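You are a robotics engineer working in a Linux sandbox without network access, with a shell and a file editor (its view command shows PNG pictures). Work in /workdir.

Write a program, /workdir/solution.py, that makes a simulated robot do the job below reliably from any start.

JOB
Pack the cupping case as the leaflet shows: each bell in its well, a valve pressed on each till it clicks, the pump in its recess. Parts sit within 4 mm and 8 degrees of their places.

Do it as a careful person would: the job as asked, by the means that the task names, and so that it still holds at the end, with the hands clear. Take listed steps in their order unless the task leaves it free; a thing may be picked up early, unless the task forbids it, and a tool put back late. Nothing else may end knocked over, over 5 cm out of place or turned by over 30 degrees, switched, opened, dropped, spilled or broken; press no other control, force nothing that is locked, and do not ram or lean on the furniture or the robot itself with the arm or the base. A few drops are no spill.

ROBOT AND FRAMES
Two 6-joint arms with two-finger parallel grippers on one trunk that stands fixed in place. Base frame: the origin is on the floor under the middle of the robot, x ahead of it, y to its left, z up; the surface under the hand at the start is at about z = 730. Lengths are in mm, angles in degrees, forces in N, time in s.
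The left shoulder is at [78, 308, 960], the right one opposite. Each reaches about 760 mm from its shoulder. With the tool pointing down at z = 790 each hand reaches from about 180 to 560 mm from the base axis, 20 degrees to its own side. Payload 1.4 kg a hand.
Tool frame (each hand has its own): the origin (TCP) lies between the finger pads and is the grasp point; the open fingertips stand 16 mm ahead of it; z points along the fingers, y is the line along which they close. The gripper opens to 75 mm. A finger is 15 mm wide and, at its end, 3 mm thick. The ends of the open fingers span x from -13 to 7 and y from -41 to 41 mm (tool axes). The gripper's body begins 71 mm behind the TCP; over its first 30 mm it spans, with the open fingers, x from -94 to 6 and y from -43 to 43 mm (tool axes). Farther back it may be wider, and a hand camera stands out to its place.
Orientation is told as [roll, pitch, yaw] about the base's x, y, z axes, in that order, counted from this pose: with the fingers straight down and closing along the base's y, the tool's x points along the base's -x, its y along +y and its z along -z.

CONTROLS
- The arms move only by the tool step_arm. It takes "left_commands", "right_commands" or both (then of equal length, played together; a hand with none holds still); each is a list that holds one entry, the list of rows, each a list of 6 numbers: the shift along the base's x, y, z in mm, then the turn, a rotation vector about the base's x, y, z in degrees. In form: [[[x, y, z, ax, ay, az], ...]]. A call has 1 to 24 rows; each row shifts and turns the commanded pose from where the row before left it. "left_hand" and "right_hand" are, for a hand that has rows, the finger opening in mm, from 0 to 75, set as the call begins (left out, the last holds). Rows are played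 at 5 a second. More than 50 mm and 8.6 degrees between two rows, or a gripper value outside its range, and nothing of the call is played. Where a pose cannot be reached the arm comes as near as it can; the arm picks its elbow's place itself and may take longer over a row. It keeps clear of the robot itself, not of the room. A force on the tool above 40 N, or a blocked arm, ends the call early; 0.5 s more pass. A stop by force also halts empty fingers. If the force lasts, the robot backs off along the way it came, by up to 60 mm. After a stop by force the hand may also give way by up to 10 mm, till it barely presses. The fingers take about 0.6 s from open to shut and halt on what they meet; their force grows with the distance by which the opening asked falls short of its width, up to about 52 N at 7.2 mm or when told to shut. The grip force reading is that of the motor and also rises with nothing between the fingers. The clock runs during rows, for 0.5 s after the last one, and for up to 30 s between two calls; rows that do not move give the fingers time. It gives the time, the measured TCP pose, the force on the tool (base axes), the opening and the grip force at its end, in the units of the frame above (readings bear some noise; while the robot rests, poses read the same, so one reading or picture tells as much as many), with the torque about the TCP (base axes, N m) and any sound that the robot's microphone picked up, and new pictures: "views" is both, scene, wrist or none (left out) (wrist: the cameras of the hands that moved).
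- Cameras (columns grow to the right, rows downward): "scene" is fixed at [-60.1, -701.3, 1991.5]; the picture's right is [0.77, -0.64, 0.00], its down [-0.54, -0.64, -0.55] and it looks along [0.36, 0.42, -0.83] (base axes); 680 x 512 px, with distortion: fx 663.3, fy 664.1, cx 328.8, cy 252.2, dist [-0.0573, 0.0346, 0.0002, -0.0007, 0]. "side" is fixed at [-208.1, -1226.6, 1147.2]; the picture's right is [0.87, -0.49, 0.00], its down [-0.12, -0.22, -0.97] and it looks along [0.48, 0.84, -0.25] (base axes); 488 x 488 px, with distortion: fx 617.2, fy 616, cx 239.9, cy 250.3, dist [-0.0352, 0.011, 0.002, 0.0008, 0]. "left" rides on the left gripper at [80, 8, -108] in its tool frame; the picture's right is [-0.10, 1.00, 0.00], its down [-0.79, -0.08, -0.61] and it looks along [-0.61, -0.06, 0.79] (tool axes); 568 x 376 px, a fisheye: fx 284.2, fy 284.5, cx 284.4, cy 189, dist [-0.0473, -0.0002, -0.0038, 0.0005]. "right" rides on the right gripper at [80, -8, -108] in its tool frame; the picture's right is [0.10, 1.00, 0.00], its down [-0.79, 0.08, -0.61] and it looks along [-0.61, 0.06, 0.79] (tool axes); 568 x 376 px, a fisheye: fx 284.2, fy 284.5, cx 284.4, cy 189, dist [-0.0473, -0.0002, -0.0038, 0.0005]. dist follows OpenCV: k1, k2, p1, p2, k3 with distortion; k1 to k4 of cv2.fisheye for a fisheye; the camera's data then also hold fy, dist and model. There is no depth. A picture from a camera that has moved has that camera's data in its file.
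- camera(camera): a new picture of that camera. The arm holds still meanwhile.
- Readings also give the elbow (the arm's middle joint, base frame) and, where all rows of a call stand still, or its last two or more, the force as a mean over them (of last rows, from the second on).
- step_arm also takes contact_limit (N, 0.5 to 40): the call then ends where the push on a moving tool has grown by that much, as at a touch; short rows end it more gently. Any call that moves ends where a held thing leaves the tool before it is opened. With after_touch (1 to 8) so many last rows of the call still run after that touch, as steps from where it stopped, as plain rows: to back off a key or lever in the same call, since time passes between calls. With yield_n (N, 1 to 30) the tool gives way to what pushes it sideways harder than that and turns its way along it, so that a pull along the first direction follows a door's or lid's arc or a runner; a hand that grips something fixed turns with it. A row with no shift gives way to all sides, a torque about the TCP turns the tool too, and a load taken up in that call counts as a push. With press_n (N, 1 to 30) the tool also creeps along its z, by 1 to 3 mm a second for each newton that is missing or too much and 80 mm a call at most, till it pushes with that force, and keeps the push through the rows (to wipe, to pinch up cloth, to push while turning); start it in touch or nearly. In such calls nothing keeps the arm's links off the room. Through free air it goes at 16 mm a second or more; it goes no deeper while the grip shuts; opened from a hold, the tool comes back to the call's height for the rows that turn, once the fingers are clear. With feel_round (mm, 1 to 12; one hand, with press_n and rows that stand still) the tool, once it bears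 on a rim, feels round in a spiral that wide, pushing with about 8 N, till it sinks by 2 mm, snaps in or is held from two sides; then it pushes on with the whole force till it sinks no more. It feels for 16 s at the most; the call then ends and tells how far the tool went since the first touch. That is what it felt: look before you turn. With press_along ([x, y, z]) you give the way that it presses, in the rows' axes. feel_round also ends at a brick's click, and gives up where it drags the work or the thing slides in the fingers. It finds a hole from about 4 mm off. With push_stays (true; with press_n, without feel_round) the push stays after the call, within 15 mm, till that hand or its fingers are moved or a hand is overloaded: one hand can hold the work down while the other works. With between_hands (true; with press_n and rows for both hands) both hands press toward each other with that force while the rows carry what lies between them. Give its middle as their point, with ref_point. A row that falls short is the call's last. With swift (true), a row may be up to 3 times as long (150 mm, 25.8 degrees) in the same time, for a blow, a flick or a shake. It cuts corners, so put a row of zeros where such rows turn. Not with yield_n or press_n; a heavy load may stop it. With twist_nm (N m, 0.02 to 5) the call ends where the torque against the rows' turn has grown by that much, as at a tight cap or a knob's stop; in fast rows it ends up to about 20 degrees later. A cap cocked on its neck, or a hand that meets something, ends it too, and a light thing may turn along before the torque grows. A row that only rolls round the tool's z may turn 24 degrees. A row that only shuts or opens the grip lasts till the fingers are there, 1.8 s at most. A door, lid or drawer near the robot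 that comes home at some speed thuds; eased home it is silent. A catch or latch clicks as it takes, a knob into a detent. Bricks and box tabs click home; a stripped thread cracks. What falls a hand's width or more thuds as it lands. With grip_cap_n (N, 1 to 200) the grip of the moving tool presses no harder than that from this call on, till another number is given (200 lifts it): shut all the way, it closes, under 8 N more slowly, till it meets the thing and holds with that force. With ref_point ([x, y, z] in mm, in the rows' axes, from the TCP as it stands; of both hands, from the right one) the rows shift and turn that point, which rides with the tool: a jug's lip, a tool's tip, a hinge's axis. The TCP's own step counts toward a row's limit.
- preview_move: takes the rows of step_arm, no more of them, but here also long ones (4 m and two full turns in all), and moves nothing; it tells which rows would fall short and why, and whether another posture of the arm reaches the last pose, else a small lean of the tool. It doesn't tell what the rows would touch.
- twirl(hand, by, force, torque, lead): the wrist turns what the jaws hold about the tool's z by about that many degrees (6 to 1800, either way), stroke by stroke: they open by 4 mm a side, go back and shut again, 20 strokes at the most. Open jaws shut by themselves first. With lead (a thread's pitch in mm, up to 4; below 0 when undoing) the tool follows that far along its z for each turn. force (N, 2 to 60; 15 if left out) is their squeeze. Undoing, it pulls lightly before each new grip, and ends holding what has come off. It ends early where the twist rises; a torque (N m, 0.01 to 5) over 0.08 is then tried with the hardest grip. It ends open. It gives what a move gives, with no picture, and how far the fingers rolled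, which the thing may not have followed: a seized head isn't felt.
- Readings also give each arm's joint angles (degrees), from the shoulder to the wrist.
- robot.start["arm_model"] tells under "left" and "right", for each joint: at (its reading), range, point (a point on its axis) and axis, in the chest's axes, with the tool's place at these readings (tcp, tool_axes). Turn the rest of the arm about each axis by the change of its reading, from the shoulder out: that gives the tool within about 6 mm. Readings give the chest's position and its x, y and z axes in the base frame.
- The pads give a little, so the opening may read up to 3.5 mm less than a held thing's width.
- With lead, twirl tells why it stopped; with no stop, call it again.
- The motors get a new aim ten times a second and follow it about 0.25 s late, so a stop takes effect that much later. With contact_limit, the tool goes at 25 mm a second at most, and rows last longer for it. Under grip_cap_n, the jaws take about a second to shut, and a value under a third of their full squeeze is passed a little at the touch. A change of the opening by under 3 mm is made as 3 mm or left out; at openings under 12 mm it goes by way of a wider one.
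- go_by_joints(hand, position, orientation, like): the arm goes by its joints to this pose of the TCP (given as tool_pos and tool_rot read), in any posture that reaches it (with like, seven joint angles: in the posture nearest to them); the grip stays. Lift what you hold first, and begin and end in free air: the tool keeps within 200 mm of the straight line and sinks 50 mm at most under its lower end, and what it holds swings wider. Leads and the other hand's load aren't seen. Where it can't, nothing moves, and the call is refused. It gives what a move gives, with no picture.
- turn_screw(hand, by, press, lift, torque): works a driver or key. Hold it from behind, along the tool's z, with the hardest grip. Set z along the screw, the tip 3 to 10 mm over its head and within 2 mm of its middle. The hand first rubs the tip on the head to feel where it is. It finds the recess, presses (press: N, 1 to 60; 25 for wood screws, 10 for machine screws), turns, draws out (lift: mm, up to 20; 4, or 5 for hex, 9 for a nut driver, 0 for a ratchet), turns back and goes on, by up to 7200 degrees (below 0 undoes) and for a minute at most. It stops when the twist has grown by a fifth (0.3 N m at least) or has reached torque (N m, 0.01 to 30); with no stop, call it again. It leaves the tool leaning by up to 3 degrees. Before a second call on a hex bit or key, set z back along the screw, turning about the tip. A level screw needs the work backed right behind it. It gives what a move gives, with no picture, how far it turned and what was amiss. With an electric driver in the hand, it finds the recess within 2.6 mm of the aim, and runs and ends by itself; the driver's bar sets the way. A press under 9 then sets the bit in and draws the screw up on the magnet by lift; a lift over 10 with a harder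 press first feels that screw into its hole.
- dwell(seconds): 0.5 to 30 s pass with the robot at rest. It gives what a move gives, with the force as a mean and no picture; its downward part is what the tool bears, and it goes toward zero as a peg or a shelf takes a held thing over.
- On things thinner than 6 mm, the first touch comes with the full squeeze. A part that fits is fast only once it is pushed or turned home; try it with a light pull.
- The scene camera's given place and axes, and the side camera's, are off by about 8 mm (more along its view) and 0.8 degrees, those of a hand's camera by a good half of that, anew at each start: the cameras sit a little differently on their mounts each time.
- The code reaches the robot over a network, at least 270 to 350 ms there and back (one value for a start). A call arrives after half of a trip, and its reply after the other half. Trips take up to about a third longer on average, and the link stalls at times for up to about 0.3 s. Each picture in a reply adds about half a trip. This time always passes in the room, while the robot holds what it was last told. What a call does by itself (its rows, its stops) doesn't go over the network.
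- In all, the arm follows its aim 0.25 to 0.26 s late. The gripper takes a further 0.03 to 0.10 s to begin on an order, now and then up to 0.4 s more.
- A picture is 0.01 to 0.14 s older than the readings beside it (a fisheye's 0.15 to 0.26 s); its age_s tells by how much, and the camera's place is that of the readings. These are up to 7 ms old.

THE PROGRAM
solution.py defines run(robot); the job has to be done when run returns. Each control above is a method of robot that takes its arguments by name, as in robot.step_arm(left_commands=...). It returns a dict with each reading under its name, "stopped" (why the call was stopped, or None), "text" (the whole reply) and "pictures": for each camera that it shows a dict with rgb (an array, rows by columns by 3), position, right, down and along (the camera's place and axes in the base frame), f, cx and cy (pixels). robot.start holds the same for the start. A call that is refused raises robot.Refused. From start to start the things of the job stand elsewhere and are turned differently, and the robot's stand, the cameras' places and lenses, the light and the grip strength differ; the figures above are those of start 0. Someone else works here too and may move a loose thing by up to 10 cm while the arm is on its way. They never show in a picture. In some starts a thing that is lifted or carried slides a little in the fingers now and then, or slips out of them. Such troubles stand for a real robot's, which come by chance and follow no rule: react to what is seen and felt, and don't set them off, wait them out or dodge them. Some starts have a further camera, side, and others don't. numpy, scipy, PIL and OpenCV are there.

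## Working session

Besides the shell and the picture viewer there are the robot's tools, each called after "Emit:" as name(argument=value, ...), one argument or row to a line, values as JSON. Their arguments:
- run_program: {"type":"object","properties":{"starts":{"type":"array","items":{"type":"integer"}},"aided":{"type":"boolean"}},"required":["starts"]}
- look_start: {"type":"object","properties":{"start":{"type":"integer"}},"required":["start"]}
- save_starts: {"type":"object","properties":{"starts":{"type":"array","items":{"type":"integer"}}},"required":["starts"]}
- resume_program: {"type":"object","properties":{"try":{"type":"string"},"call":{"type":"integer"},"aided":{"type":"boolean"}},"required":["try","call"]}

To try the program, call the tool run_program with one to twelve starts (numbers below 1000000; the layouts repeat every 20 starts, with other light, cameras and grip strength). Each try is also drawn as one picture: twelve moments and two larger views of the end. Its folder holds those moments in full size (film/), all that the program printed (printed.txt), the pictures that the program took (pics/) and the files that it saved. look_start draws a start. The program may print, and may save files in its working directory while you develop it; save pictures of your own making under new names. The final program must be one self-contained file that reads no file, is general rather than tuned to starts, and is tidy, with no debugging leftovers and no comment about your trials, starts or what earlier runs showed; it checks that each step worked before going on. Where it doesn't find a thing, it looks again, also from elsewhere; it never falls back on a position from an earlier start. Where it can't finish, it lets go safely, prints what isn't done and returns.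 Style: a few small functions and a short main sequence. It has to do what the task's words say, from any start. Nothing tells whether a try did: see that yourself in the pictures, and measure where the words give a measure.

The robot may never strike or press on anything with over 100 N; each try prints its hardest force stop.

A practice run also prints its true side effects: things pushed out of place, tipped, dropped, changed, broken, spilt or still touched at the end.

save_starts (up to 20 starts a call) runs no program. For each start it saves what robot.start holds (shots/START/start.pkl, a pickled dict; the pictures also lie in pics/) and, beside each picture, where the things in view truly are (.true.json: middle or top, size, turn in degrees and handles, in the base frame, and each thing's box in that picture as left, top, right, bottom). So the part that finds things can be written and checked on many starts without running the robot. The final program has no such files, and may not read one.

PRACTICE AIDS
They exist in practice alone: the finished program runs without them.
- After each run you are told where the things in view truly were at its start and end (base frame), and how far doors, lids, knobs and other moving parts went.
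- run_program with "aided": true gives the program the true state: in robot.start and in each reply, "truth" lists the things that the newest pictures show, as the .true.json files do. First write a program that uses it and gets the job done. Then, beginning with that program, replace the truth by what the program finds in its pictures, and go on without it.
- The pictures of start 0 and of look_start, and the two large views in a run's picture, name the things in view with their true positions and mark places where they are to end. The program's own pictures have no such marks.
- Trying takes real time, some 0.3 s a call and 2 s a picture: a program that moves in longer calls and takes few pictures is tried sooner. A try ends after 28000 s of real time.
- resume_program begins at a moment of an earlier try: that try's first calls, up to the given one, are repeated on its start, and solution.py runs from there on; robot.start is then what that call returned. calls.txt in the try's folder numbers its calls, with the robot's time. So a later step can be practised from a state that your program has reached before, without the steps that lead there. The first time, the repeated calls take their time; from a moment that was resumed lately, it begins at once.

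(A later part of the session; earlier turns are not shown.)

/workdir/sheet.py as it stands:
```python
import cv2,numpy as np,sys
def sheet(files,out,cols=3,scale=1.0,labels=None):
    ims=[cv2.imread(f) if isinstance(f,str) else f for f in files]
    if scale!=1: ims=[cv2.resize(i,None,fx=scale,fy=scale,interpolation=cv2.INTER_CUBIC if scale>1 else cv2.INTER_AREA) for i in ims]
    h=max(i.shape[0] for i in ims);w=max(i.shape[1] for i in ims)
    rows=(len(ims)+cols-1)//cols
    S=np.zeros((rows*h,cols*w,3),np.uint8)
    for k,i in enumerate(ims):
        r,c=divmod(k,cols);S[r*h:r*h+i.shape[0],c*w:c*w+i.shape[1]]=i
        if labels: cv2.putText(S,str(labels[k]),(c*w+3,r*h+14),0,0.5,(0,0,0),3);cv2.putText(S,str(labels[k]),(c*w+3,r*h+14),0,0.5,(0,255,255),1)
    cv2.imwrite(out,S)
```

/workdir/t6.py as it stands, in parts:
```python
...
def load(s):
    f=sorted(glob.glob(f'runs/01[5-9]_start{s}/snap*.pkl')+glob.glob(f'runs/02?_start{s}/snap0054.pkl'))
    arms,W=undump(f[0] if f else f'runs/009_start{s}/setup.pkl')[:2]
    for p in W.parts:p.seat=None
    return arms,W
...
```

View /workdir/v/a.png

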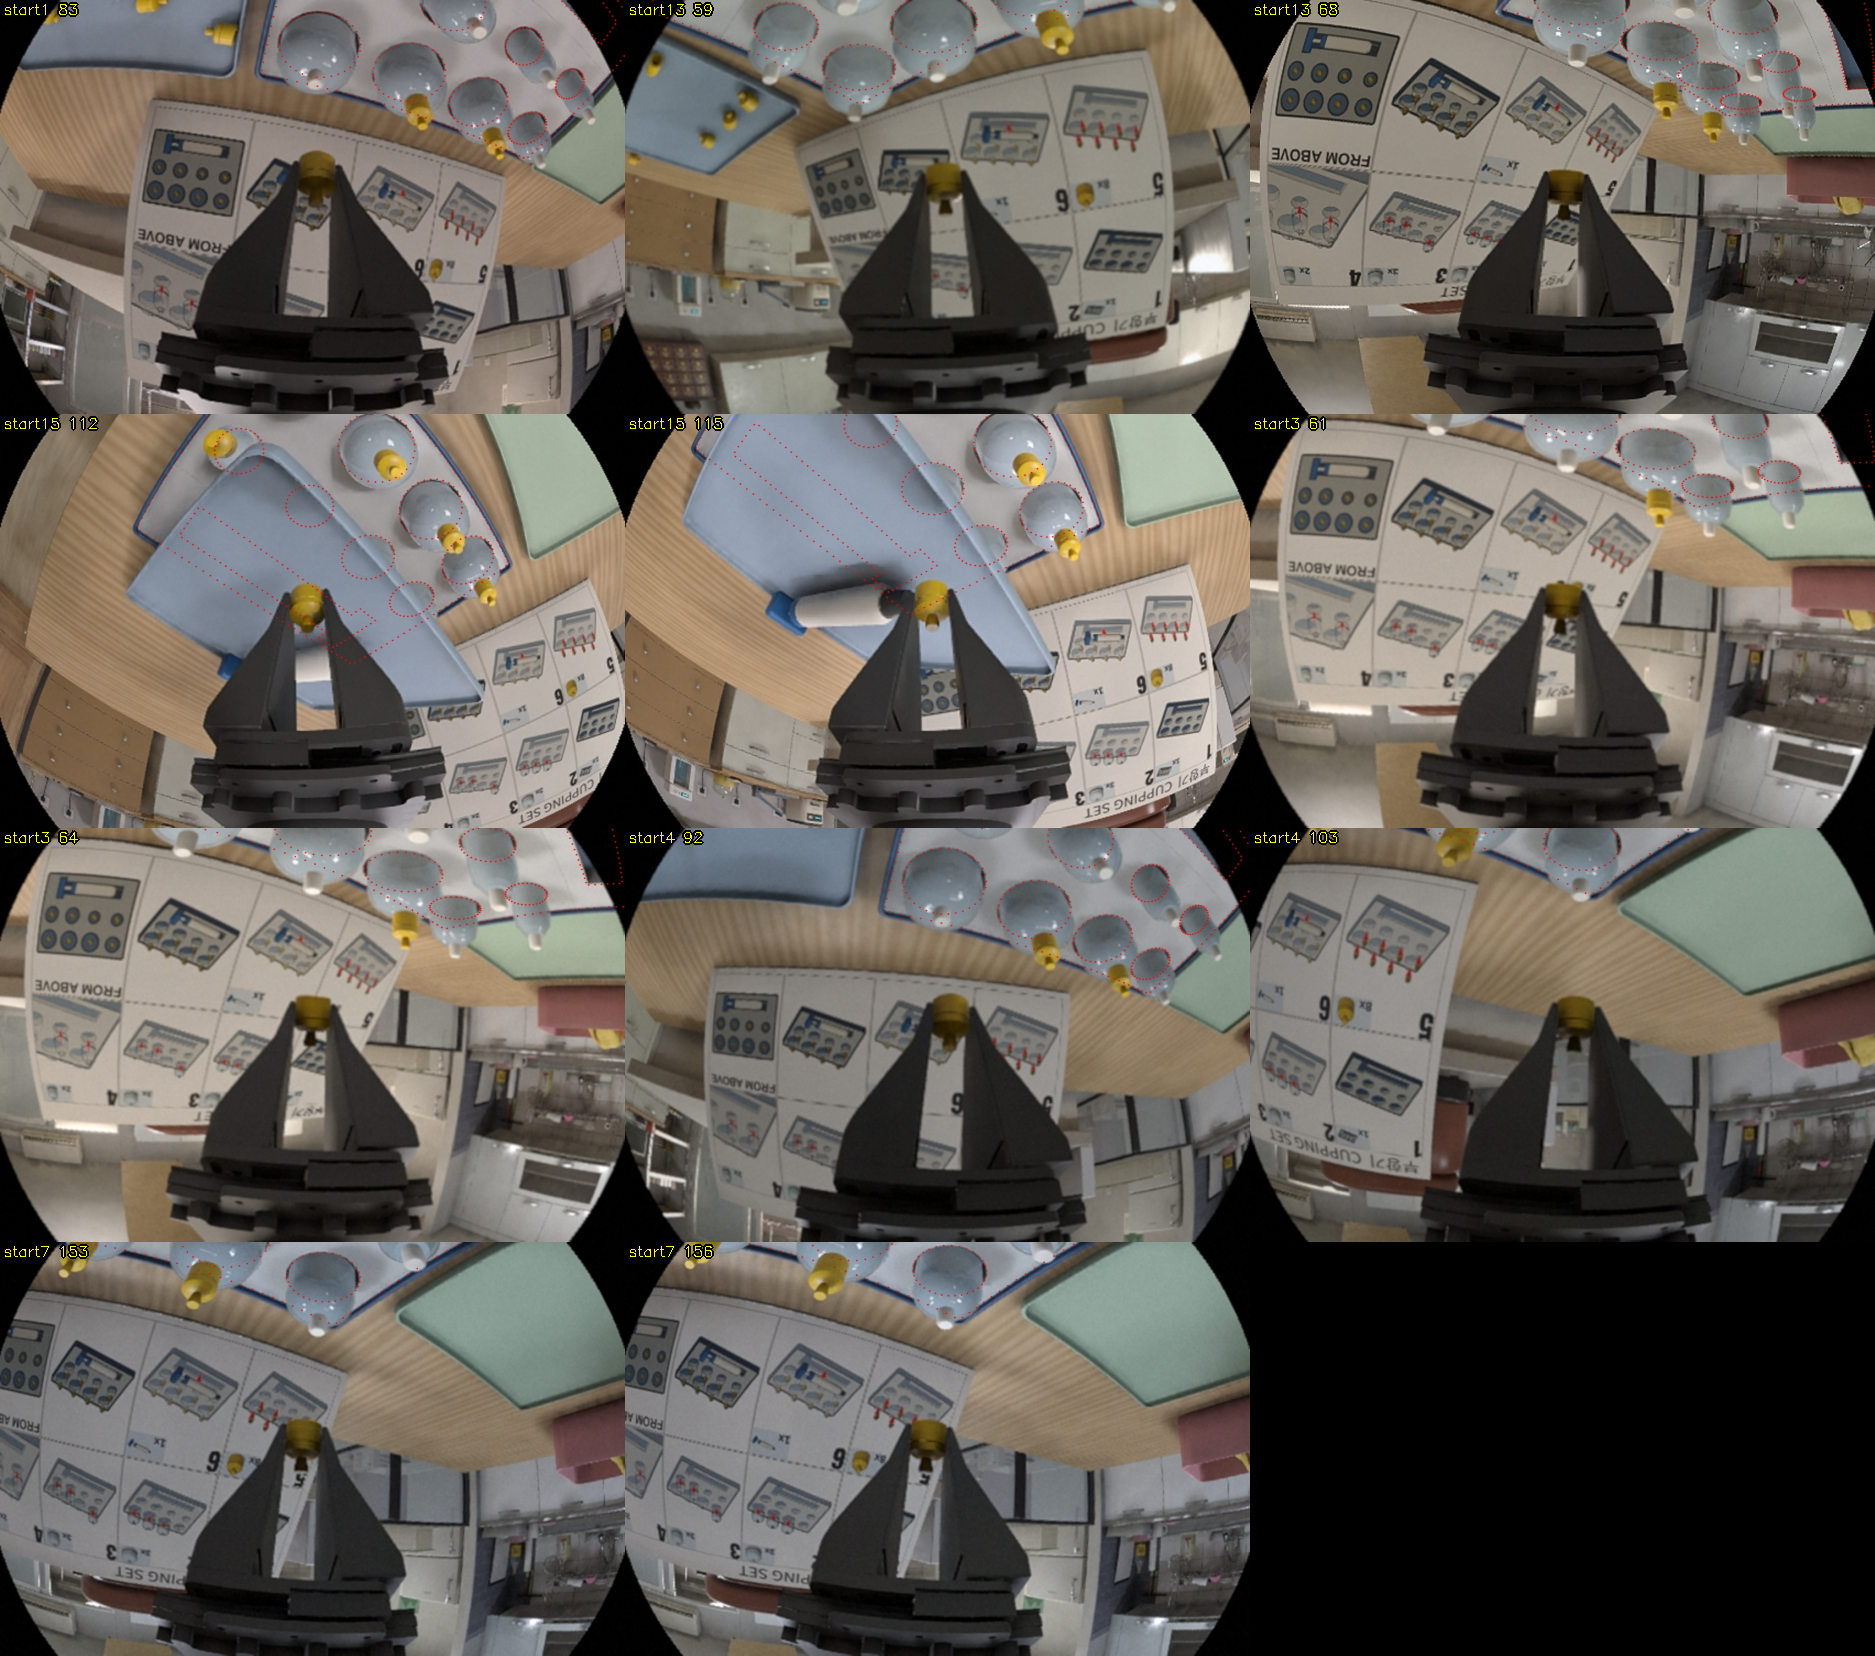

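```bash
cd /workdir; grep -v ' low ' runs/016_start15/trace.txt | awk -F'[# ]' '$2>380' | cut -c1-190 | grep -v ' press '; cat runs/016_start15/printed.txt
```

```text
#382   down [0.1 0.2 1. ] 0.98 F[-1.8, 1.1, -1.7] 
#387 pick valve left 0 True [288.5  -1.8 739. ] 58 0.85 [-2.9 -3.9  0.3 -3.1] [o073]
#393   shut 15.9 [-0.3 -0.3  0.4 -0.4 -0.3 -0.2] F[-1.4, 0.7, 1.2] 
#396   held 30 1.0 [-0.4  0.9 -0.1] slid 31 1.0 [-1.1  2.1  0.5] F[2.6, -1.2, 0.8] 
#396   case (127, 0.98) [-0.2 -0.5  0.1  0.  -0.   0.2] [o075]
#396   packed 48 1.0 [-1.6  1.2  0.1] [o076]
#403   entered (0, 0) -0.61 
#408       eased [ 0.1 -0.  -2.3  0.  -0.1] F[4.4, -2.6, -0.4] 
#411   case (123, 0.87) [-1.1 -0.8 -0.3  0.1  0.1 -0.1] [o077]
#411   packed 68 1.0 [-1.4  1.3 -0.6] [o078]
#411 SNAP 
#415 pick valve right 16 False [ 524.5 -186.4  742.3] 75 0.91 [-1.4 -2.1 -0.3 -2.8] [o079]
#421 MISHAP the fingers did not get round a valve 
#473 map [454.4  91.2] 12 [0, 0, 0, 0, 0] 
#473 SNAP 
#475 pick valve right 16 False [ 522.6 -188.1  742.3] 66 0.94 [ 0.9 -1.9 -0.4 -1.6] [o080]
#481   shut 15.7 [-1.  -0.8  0.  -0.5 -0.4 -0.3] F[-0.9, -1.1, 1.3] 
#485   held 24 1.0 [-0.3  0.1  0. ] slid 29 1.0 [-4.7  4.9 -9. ] F[0.1, -2.8, -0.3] 
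#489   down [ 0.1 -0.4  0.9] -0.14 F[-1.4, -3.7, 1.2] 
#494 pick valve left 2 True [288.5   2.2 739. ] 58 0.83 [-0.9  5.2 -0.4 -2.6] [o082]
#501   shut 15.9 [ 0.6  0.3 -2.1 -0.2 -0.3 -0.4] F[1.1, -0.8, 1.0] 
#504   held 25 0.74 [-1.1 -1.9 -0. ] slid 32 0.78 [-2.3  2.4 10.9] F[-4.2, 2.1, -1.3] 
#504   case (158, 0.96) [-0.7 -2.  -0.3 -0.  -0.1 -0.1] [o084]
#504   packed 41 1.0 [-0.1  0.2  0.2] [o085]
#511   entered (0, 0) -0.26 
#515       eased [ 0.4 -0.3 -2.2  0.5  0.2] F[8.7, -3.1, 0.8] 
#518   case (148, 0.96) [ 0.1  0.4 -0.3 -0.1 -0.  -0.1] [o086]
#518   packed 71 1.0 [-0.9  0.6 -1.3] [o087]
#518 SNAP 
#521 pick valve right 23 False [ 300.4 -208.3  742.6] 59 0.7 [-0.6  0.5 -0.3  0.5] [o088]
#529   shut 15.9 [-0.1  0.2  0.2 -0.1  0.5 -0.1] F[-0.2, -0.8, 3.5] 
#532   held 33 0.65 [-1.2  0.   0.1] slid 39 0.85 [-2.4  1.4  3.1] F[3.1, -0.2, -0.7] 
#536   down [0.4 0.2 0.9] 0.52 F[0.6, -0.4, 2.1] 
#541 pick valve left 6 True [ 346.7 -151.9  743. ] 74 0.99 [-6.  -2.9 -0.8 -0.2] [o090]
#547   shut 15.9 [-0.2 -0.5  0.7 -0.7 -0.3 -0.3] F[0.3, -0.4, 0.9] 
#550   held 33 0.7 [-0.3  0.3 -0. ] slid 40 0.82 [-2.4  4.2  0.5] F[0.9, 0.3, -1.4] 
#550   case (107, 0.98) [-0.8 -0.2  0.2 -0.1  0.  -0. ] [o092]
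#550   packed 27 1.0 [0.  0.5 0.2] [o093]
#560   entered (0, 0) -1.4 
#563       eased [ 0.6  0.1 -1.8  0.  -0.2] F[2.1, -0.3, 0.1] 
#566   case (110, 0.96) [ 0.2  0.4  0.3 -0.1  0.1  0. ] [o094]
#566   packed 55 0.73 [-0.9  0.7 -1.3] [o095]
#566 SNAP 
#569 pick valve right 20 False [510.4 -90.6 742.3] 62 0.82 [ 0.3  1.4 -0.6 -1.4] [o096]
#575   shut 15.9 [-0.4  0.3 -0.2  0.4 -0.3  0.6] F[-2.3, -0.7, 0.2] 
#578   held 30 1.0 [-0.7  0.2  0. ] slid 31 1.0 [-1.   0.8 -0.2] F[1.1, 0.8, 0.8] 
#582   down [-0.  1.  0.] -0.99 F[0.3, -1.1, 1.4] 
#586 pick valve right 12 False [ 359.4 -200.8  742.5] 69 0.84 [-1.7 -4.5  0.2 -0.1] [o098]
#592   shut 15.9 [-0.3 -1.  -0.5 -0.1  0.3  0.2] F[-1.8, -1.0, 1.1] 
#595   held 40 0.91 [-1.5 -0.4 -0. ] slid 43 0.81 [-4.2  2.6 -8.4] F[-0.5, 0.1, 0.2] 
#599   down [0.1 0.2 1. ] 0.1 F[1.0, -0.4, 4.1] 
#604 pick valve left 0 True [287.   -2.4 739. ] 56 0.82 [-0.4 -1.1  0.4 -1.8] [o100]
#610   shut 15.9 [-1.6  0.6 -1.1 -0.3 -0.3 -0.2] F[-0.2, 1.9, 1.3] 
#613   held 28 1.0 [-1.9 -0.4 -0.1] slid 30 1.0 [-2.2  0.2  1.4] F[0.4, 0.4, -1.2] 
#613   case (135, 0.98) [ 0.3  0.3 -0.6 -0.1  0.   0.2] [o102]
#613   packed 41 0.95 [-0.9  1.2  0.2] [o103]
#621   entered (0, 0) -0.43 
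#626       eased [ 0.   0.2 -2.3 -0.1  0. ] F[3.2, -2.9, 0.1] 
#629   case (120, 0.98) [-0.2 -0.2 -0.2 -0.   0.1 -0.1] [o104]
#629   packed 68 1.0 [-1.4  1.4 -0.9] [o105]
#629 SNAP 
#631 pick valve left 87 False [299.3 -83.  741.9] 61 0.77 [-1.8 -1.3  0.   0.9] [o106]
#636   shut 25.0 [-0.1  1.5 -0.4  0.6  0.6  0.2] F[-2.7, 2.6, 1.7] 
#639   held 12 0.22 [ 1.8  1.8 -0. ] slid 17 0.3 [ -3.3   9.6 -12.4] F[0.8, -1.9, 1.3] 
#645   down [0.7 0.7 0. ] 2.35 F[-3.1, 0.6, 9.8] 
#649 pick valve left 11 False [349.6 330.8 742.5] 64 0.79 [ -1.8   1.5   0.1 -13.7] [o108]
#655   shut 15.9 [ 0.9  0.4 -0.9 -0.3 -0.2  1.1] F[-0.3, 1.0, 0.5] 
#658   held 44 0.83 [ 1.8 -1.2  0.1] slid 50 0.93 [ 1.3 -1.7  7. ] F[-1.2, 0.4, 1.7] 
#662   down [ 0.1 -0.2  1. ] -0.37 F[-0.8, 0.6, 2.0] 
#666 pick valve left 0 True [287.6   3.  739. ] 60 0.86 [-0.3 -0.4 -0.1  1.1] [o110]
#673   shut 15.9 [-0.2  0.4 -1.9  0.1 -0.1 -0.3] F[0.1, 0.6, 1.2] 
#676   held 31 1.0 [-1.4 -0.7 -0. ] slid 32 1.0 [-1.5 -0.3  1.3] F[-2.6, 1.8, -0.1] 
#676   case None None [o112]
#687 MISHAP the case is not where it was 
#738 map [453.8  90.4] 12 [0, 0, 0, 2, 1] 
#738 SNAP 
#740 pick valve left 2 True [289.2   1.6 738.7] 61 0.86 [-0.2 -1.  -0.3  3.6] [o113]
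#746   shut 15.9 [ 0.3 -0.4 -0.1 -0.2  0.2 -0.5] F[0.0, -0.9, 1.9] 
#749   held 37 1.0 [ 0.1 -0.2  0.1] slid 40 1.0 [0.  0.5 2.6] F[-4.0, 1.3, 0.1] 
#749   case None None [o115]
#760 MISHAP the case is not where it was 
the fingers did not get round a valve; looking again
the case is not where it was; looking again
the case is not where it was; looking again
the case was not found
not packed: valve, valve, valve, valve, pump
```

View /workdir/runs/016_start15/film.png

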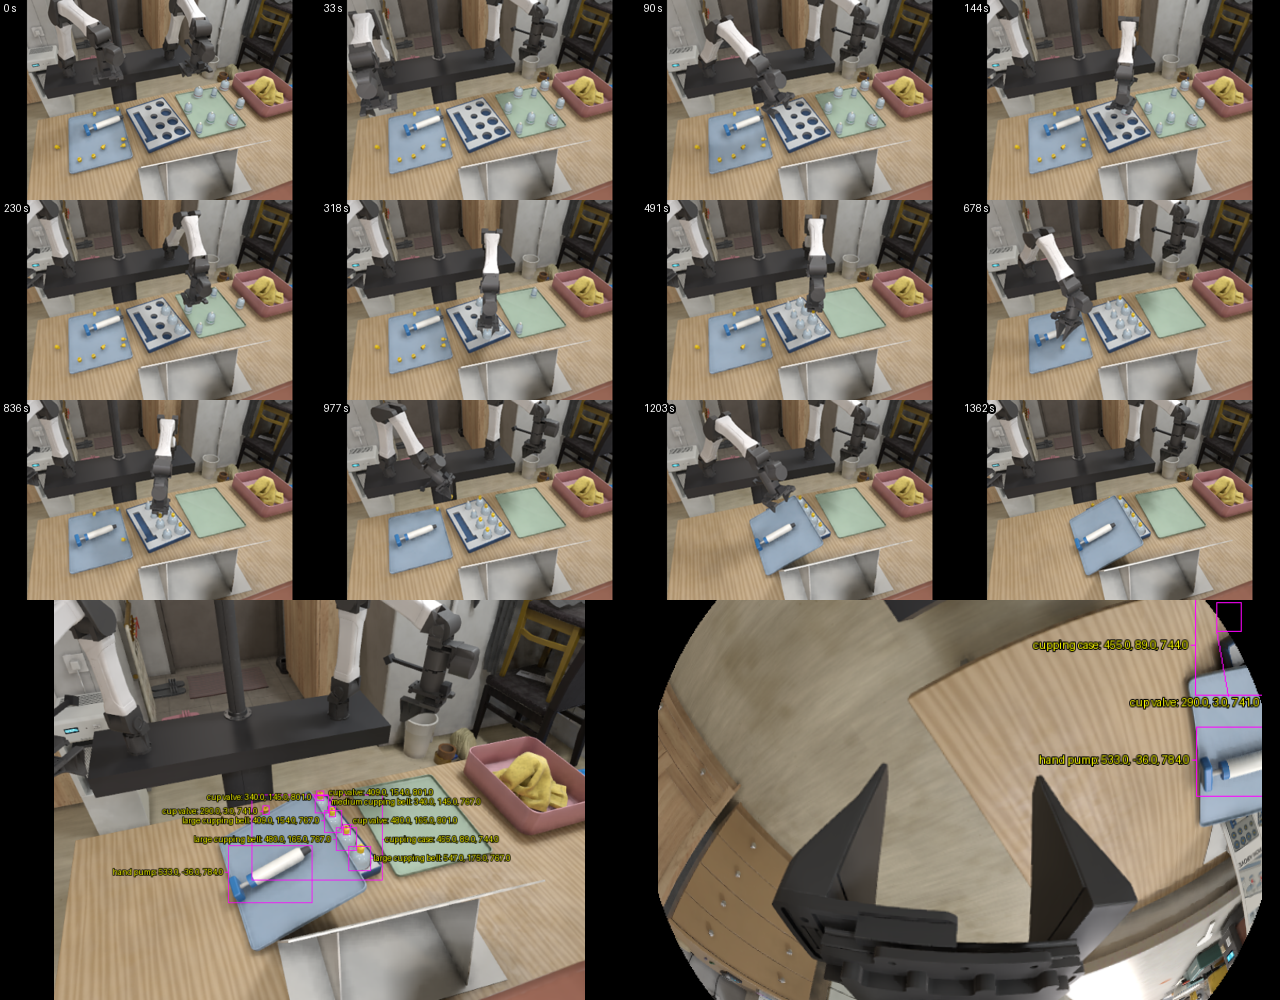

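```bash
cd /workdir; grep -v ' low ' runs/016_start12/trace.txt | awk -F'[# ]' '$2>300' | cut -c1-190 | grep -v ' press ' | grep -E 'pick|MISH|map|shut'; echo; grep -v ' low ' runs/016_start14/trace.txt | cut -c1-190 |  grep -E 'pick|MISH|map|shut' | tail -22; cat t22.py t6.py
```

```text
#305 pick valve right 6 True [ 351.8 -260.2  743. ] 70 0.92 [10.1  1.9  0.1  1.9] [o052]
#311   shut 15.8 [ 0.8  0.5  0.1 -0.1 -0.9  0.2] F[0.1, 1.2, 2.1] 
#332 pick valve right 14 False [ 423.  -264.4  742.6] 70 1.0 [1.1 2.5 0.3 0.1] [o058]
#338   shut 15.8 [-0.3  0.8  0.7  0.2  0.1  0.1] F[-2.0, -0.6, 1.1] 
#349 pick valve right 2 True [ 352.1 -259.9  743. ] 67 0.96 [ 4.5  0.2 -0.3 -1.2] [o060]
#355   shut 15.6 [-0.8 -0.1 -0.9 -0.  -0.6  0.4] F[-1.3, -0.7, 0.8] 
#383 pick valve right 18 False [ 383.6 -141.6  742.2] 65 0.79 [0.1 1.1 0.4 2. ] [o069]
#389   shut 22.3 [ 0.3 -0.4 -0.7  0.4 -0.8 -0.4] F[1.2, 1.0, -0.5] 
#402 pick valve left 12 False [ 329.6 -220.6  742.5] 0 0.0 [0. 0. 0. 0.] [o071]
#404 MISHAP a valve is not where it was 
#456 map [372.2  95.9] 11 [0, 0, 0, 0, 0] 
#458 pick valve right 19 False [ 283.1 -267.5  742.3] 81 1.0 [-0.4 -1.5 -1.   1.2] [o072]
#464   shut 15.8 [-1.1  0.2 -0.4  0.1  0.  -0. ] F[-0.9, 0.1, 1.4] 
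#477 pick valve left 12 False [ 340.1 -209.7  742.5] 70 1.0 [-2.2 -3.8 -0.2 -0. ] [o074]
#483   shut 16.1 [-0.3 -1.4  0.4 -0.5  0.2 -0.4] F[0.6, -0.5, 1.7] 
#495 pick valve left 1 True [350.3 330.4 743. ] 70 1.0 [ 2.   0.8 -0.   0.6] [o076]
#501   shut 15.6 [-1.2 -0.5 -1.1  0.5 -0.6 -0.3] F[-0.8, -0.1, 1.2] 
#523 pick valve right 17 False [ 305.3 -320.2  742.3] 66 0.79 [ 0.2 -0.1 -0.5  1.6] [o082]
#529   shut 15.8 [-0.9  0.5 -0.1  0.2 -0.2 -0.1] F[-1.7, -0.2, 1.3] 
#542 pick valve right 2 True [ 409.  -199.8  743. ] 69 1.0 [-3.4 -2.4 -0.5 -0.1] [o084]
#548   shut 15.8 [ 0.9  0.6  0.3 -0.1 -0.1  0.2] F[-0.1, -0.3, 1.4] 
#569 pick valve right 18 False [ 224.4 -390.6  738.7] 72 0.82 [-0.4  0.5  0.1  2.7] [o090]
#575   shut 22.1 [ 0.6 -0.4  0.3  0.2  0.3 -0.5] F[0.2, -0.5, 0.7] 
#586 pick valve right 12 False [ 350.9 -280.   742.5] 77 0.93 [ 1.8  4.9 -0.3  1. ] [o092]
#592   shut 15.8 [ 0.5  0.5 -0.5  0.2  0.4 -0.6] F[0.6, -0.7, 1.7] 
#607 pick valve right 1 True [ 411.8 -199.7  743. ] 71 1.0 [-1.8 -0.7 -0.3 -1.2] [o094]
#613   shut 15.8 [ 0.1 -0.1 -0.8  0.1  0.1  0.6] F[0.9, 0.7, 0.7] 
#635 pick valve left 90 False [220.7  10.1 738.3] 70 0.84 [ 0.6  1.  -0.  -3.1] [o100]
#642 MISHAP the fingers did not get round a valve 
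#693 map [371.9  95.8] 14 [0, 0, 0, 0, 0] 
#695 pick valve left 90 False [221.    9.8 738.6] 67 0.78 [ 0.3  1.2 -0.1 -2.1] [o101]
#703 MISHAP the fingers did not get round a valve 
#754 map [372.9  96.8] 14 [0, 0, 0, 0, 0] 
#756 pick valve left 88 False [222.6  10.5 738.3] 73 0.85 [-1.4  0.1 -0.4 -0.1] [o102]
#763 MISHAP the fingers did not get round a valve 
#814 map [372.2  95.9] 14 [0, 0, 0, 0, 0] 
#816 pick valve left 79 False [222.6  11.2 738.4] 72 0.85 [-1.8 -0.8 -0.4  2. ] [o103]
#823 MISHAP the fingers did not get round a valve 
#874 map [372.1  96. ] 14 [0, 0, 0, 0, 0] 
#876 pick valve left 71 False [218.7 -35.8 738.6] 80 0.92 [-0.5  1.2 -0.3  3.4] [o104]
#884 MISHAP the fingers did not get round a valve 
#935 map [372.4  96.1] 14 [0, 0, 0, 0, 0] 

#180 pick medium bell left 5 True [344.1 219.9 764.5] 137 0.73 [ 4.1 -1.6  1.7  1.9] [o054]
#186   shut 41.8 [-0.   0.1 -0.6 -0.1 -0.6 -0.9] F[0.3, -0.5, 0.8] 
#202 pick small bell left 0 True [474.  220.  764.5] 56 0.43 [0.7 0.6 0.3 2.8] [o059]
#204 MISHAP a small bell is not where it was 
#255 map [370.  -93.2] 6 [0, 0, 0, 0, 0] 
#257 pick small bell left 0 True [474.9 219.5 764.2] 64 0.46 [ 0.2  1.3  0.  -3. ] [o064]
#263   shut 32.2 [ 0.9 -0.6 -0.5  0.1 -0.4  0.3] F[1.8, -0.4, 0.5] 
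#279 pick small bell left 2 True [248.6 384.3 760.9] 47 0.32 [ 0.2 -0.9  1.4  1.9] [o069]
#281 MISHAP a small bell is not where it was 
#332 map [370.8 -93.9] 7 [0, 0, 0, 0, 0] 
#334 pick small bell left 2 True [247.9 384.3 761. ] 33 0.22 [ 0.7 -2.7  0.8 -4.9] [o070]
#336 MISHAP a small bell is not where it was 
#387 map [368.8 -92.8] 7 [0, 0, 0, 0, 0] 
#389 pick small bell left 2 True [249.  385.4 760.7] 41 0.27 [-0.6 -2.3  1.3  7.6] [o071]
#391 MISHAP a small bell is not where it was 
#442 map [369.8 -93.2] 7 [0, 0, 0, 0, 0] 
#444 pick small bell left 2 True [248.2 384.6 760.8] 46 0.3 [ 0.3 -1.9  1.3  2.6] [o072]
#446 MISHAP a small bell is not where it was 
#497 map [369.3 -92.9] 7 [0, 0, 0, 0, 0] 
#499 pick small bell left 2 True [248.2 383.9 760.9] 45 0.3 [-0.2 -1.3  1.3 -2.2] [o073]
#501 MISHAP a small bell is not where it was 
#552 map [370.  -92.8] 7 [0, 0, 0, 0, 0] 
from t6 import *
for s in 12,7,10,9,3,11:
    arms,W,V=undump(f'runs/009_start{s}/setup.pkl');W.fixtures[1]=find_basin(V);dump((arms,W,V),f'runs/009_start{s}/setup.pkl')
    for p in W.parts:
        others=[q for q in W.parts if q.kind is p.kind]
        C=np.array([grip_costs(W,a,p.kind,p.pose,[p]) for a in arms])
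        if C.min()>8:
            i,j,k=np.unravel_index(C.argmin(),C.shape);a=arms[i];T=p.pose@p.kind.spins[j]@p.kind.grips[k];q=a.joints(T[None]);tr=forward(a.base,q,a.errors);w=p.kind.widths[k]+SLOP
            fi,ha=apply(tr,finger_points(w)),apply(tr,HAND)
            print(s,p.kind.name,p.middle.round(),p.pose[:3,2].round(1),a.side,C.min().round(),k,q[0].round(),T[:3,2].round(1),'f',gap(fi,W.obstacles([p])).min().round(1),gap(fi,W.floors).min().round(1),'h',gap(ha,W.obstacles([p])).min().round(1),gap(np.r_[ha[0],fi[0]],OWN_BODY).min().round(1),gap(apply(forward(a.base,q),HAND),OWN_BODY).min().round(1))
from dev import *
main.LOG=lambda *a,**k:0
def load(s):
    f=sorted(glob.glob(f'runs/01[5-9]_start{s}/snap*.pkl')+glob.glob(f'runs/02?_start{s}/snap0054.pkl'))
    arms,W=undump(f[0] if f else f'runs/009_start{s}/setup.pkl')[:2]
    for p in W.parts:p.seat=None
    return arms,W
def dry(arms,W):
    out=[]
    for seat in SEATS:
        o='';kind=seat.kind
        for n in range(5):
            try:leg=plan(W,arms,seat)
            except Mishap as e:o+='NONE';break
            f=lambda T:'%d/%d'%(np.degrees(np.arccos(min(1,-T[2,2]))),leg.arm.joints(T)[2])
            o+='%s%.0f'%(leg.arm.side[0],leg.cost)+('(%s)'%f(leg.end@leg.grip) if leg.final else '')
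            if leg.final:leg.part.pose=leg.end;leg.part.seat=seat;break
            z=leg.end[:3,2];R=np.eye(3) if z[2]>.8 else lying(np.degrees(np.arctan2(z[1],z[0])))
            leg.part.pose=W.resting(kind,R,apply(leg.end,[kind.middle*Z])[0])
        out.append(o)
    return ' '.join(out)
if __name__=='__main__':
  for s in sys.argv[1:]:
    t0=time.time();o=dry(*load(s));print(s,round(time.time()-t0),o,flush=True)
```

```bash
cd /workdir; python3 - <<'E'
from sheet import sheet
f=['runs/016_start15/o106.jpg','runs/016_start12/o100.jpg','runs/016_start12/o104.jpg','runs/016_start12/o069.jpg','runs/016_start12/o070.jpg','runs/016_start12/o071.jpg','runs/016_start14/o059.jpg','runs/016_start14/o070.jpg']
sheet(f,'v/a.png',2,.75,[x[9:] for x in f])
E
awk -F'[# ]' '$2>382&&$2<405' runs/016_start12/trace.txt | cut -c1-170;  awk -F'[# ]' '$2>634&&$2<643' runs/016_start12/trace.txt | cut -c1-170
```

```text
#383 pick valve right 18 False [ 383.6 -141.6  742.2] 65 0.79 [0.1 1.1 0.4 2. ] [o069]
#385       low [ 0.8 -0.2 23.7] 0 F[-2.1, -1.7, 2.0] 
#386       low [ 0.3 -0.3 15.6] 0 F[0.6, -0.4, 0.7] 
#387       low [ 1.  -0.   7.1] 0 F[-1.8, -0.4, 1.4] 
#388       low [ 0.3 -0.5 -0.4] 0 F[-1.5, -0.3, 1.0] 
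#389   shut 22.3 [ 0.3 -0.4 -0.7  0.4 -0.8 -0.4] F[1.2, 1.0, -0.5] 
#392   held 38 0.79 [ 0.4 -0.1 -0. ] slid 39 0.81 [  0.4   0.  -12.3] F[0.5, 0.8, 0.3] 
#394       low [-0.5 -0.2 15.2] 0.74 F[-1.0, 0.8, 2.1] 
#395       low [-0.6 -0.4  7.2] 0.76 F[3.4, 0.3, -0.4] 
#396       low [-0.4 -0.6 -0.2] 0.6 F[-0.4, 0.1, 2.2] 
#396   down [-0.7  0.7 -0. ] -0.2 F[-0.4, 0.1, 2.2] 
#402 pick valve left 12 False [ 329.6 -220.6  742.5] 0 0.0 [0. 0. 0. 0.] [o071]
#404 MISHAP a valve is not where it was 
#635 pick valve left 90 False [220.7  10.1 738.3] 70 0.84 [ 0.6  1.  -0.  -3.1] [o100]
#637       low [ 0.5 -1.4 20.3] 0.0 F[-2.6, 2.2, 2.5] 
#638       low [-0.1  0.  12.2] 0 F[-3.4, 5.0, 1.8] 
#639       low [-0.   0.3  6.3] 2.12 F[-1.2, -0.9, 4.5] 
#640       low [-0.2 -0.4  6. ] 8.14 F[-1.4, 1.6, 4.9] 
#642 MISHAP the fingers did not get round a valve 
```

View /workdir/v/a.png

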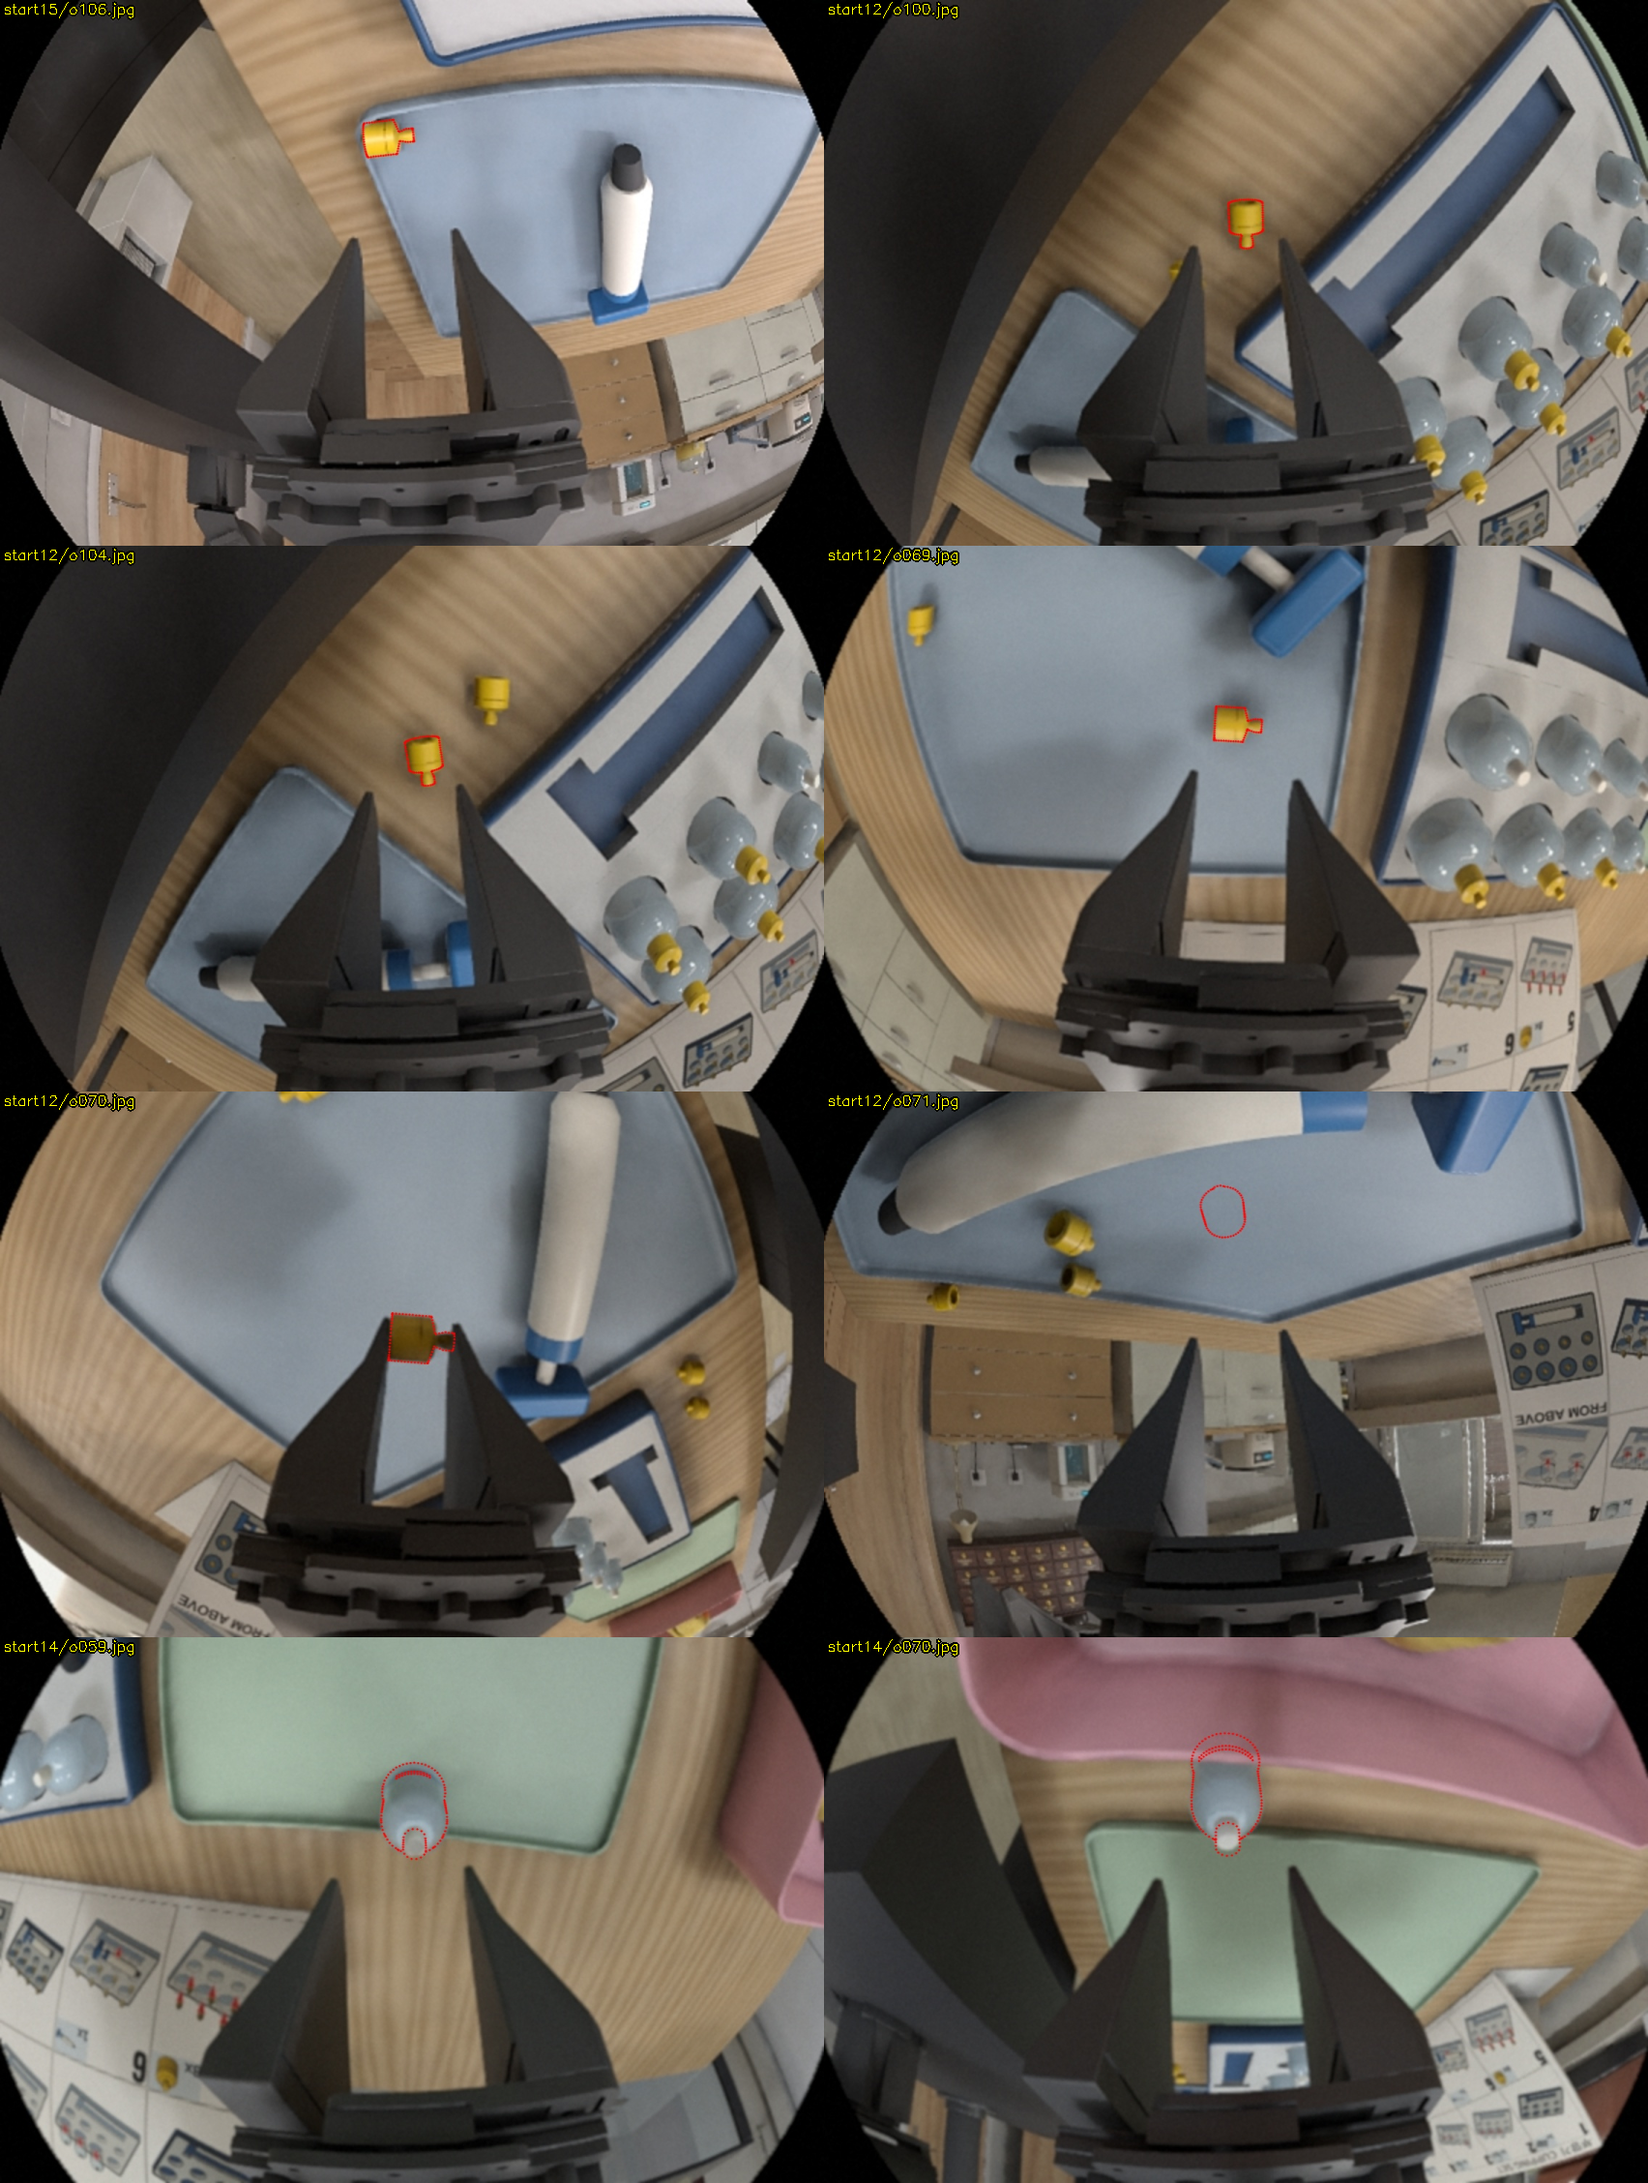

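```bash
cd /workdir; awk -F'[# ]' '$2>345&&$2<436' runs/016_start7/trace.txt | grep -v ' low ' | cut -c1-150; ls shots | tr '\n' ' '; ls shots/15 shots/15/pics; python3 -c "
import json,glob
for t in json.load(open(glob.glob('shots/15/pics/*scene.true.json')[0])):print(t)
" | cut -c1-260
```

```text
#347   BLOCKED (0, 0) 4.75 
#349   held 38 0.9 [ 0.3 -0.6  0.1] slid 43 1.0 [ 2.  -2.2  6.3] F[-0.9, -0.4, -0.7] 
#349   case (54, 0.9) [0.3 0.3 0.4 0.1 0.1 0.2] [o107]
#349   packed 34 0.97 [ 0.3 -0.2  0.2] [o108]
#360   BLOCKED (0, 0) 4.58 
#362   held 37 0.9 [-0.1  0.1  0.1] slid 40 0.98 [ 2.3 -2.5  6.7] F[0.3, 0.2, -0.4] 
#362   case (52, 0.85) [-0.3  0.1  0.8  0.   0.1  0. ] [o110]
#362   packed 33 0.94 [0.  0.2 0.5] [o111]
#372   BLOCKED (-1.2, 0) 3.79 
#374   held 37 0.9 [ 0.1 -0.1  0.1] slid 42 1.0 [ 1.3 -1.4  3.9] F[-0.4, 0.0, -0.1] 
#374   case (51, 0.84) [-0.2  0.2  0.7  0.   0.1 -0. ] [o113]
#374   packed 34 1.0 [0.6 0.8 0.6] [o114]
#384   BLOCKED (1.2, 0) 4.05 
#386   held 37 0.9 [-0.1  0.2  0.1] slid 39 0.93 [ 0.7 -0.7  2.7] F[0.4, -0.2, -1.0] 
#386   case (50, 0.88) [0.2 0.5 0.4 0.  0.1 0.1] [o116]
#386   packed 35 1.0 [0.2 0.6 0.3] [o117]
#395   BLOCKED (0, 1.2) 4.28 
#397   held 35 0.85 [ 0.  -0.   0.1] slid 41 0.98 [ 0.9 -0.9  2.8] F[-0.9, -1.1, -1.8] 
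#397   case (51, 0.82) [-0.1 -0.7  1.   0.1  0.2 -0.1] [o119]
#397   packed 34 0.92 [-0.4  1.1  0.4] [o120]
#406   BLOCKED (0, -1.2) 4.7 
#408   held 37 0.9 [ 0.1 -0.1  0.1] slid 41 1.0 [ 2.2 -2.3  6.1] F[0.7, 0.2, -0.8] 
#408   case (50, 0.89) [-0.3  0.   0.6  0.   0.1  0.1] [o122]
#408   packed 35 0.97 [0.4 0.8 0.4] [o123]
#418   BLOCKED (-2.4, 0) 4.9 
#420   held 38 0.9 [ 0.2 -0.2  0.1] slid 41 1.0 [ 2.3 -2.5  6.2] F[-0.7, -1.2, -1.0] 
#420   case (51, 0.88) [0.1 0.7 0.5 0.1 0.2 0. ] [o125]
#420   packed 35 1.0 [0.4 0.9 0.5] [o126]
#430   BLOCKED (2.4, 0) 4.28 
0 1 10 11 12 13 14 15 16 17 18 19 2 3 4 5 6 7 8 9 shots/15:
pics
start.pkl

shots/15/pics:
000_left.json
000_left.png
000_left.true.json
000_right.json
000_right.png
000_right.true.json
000_scene.json
000_scene.png
000_scene.true.json
000_side.json
000_side.png
000_side.true.json
time_s
things
```

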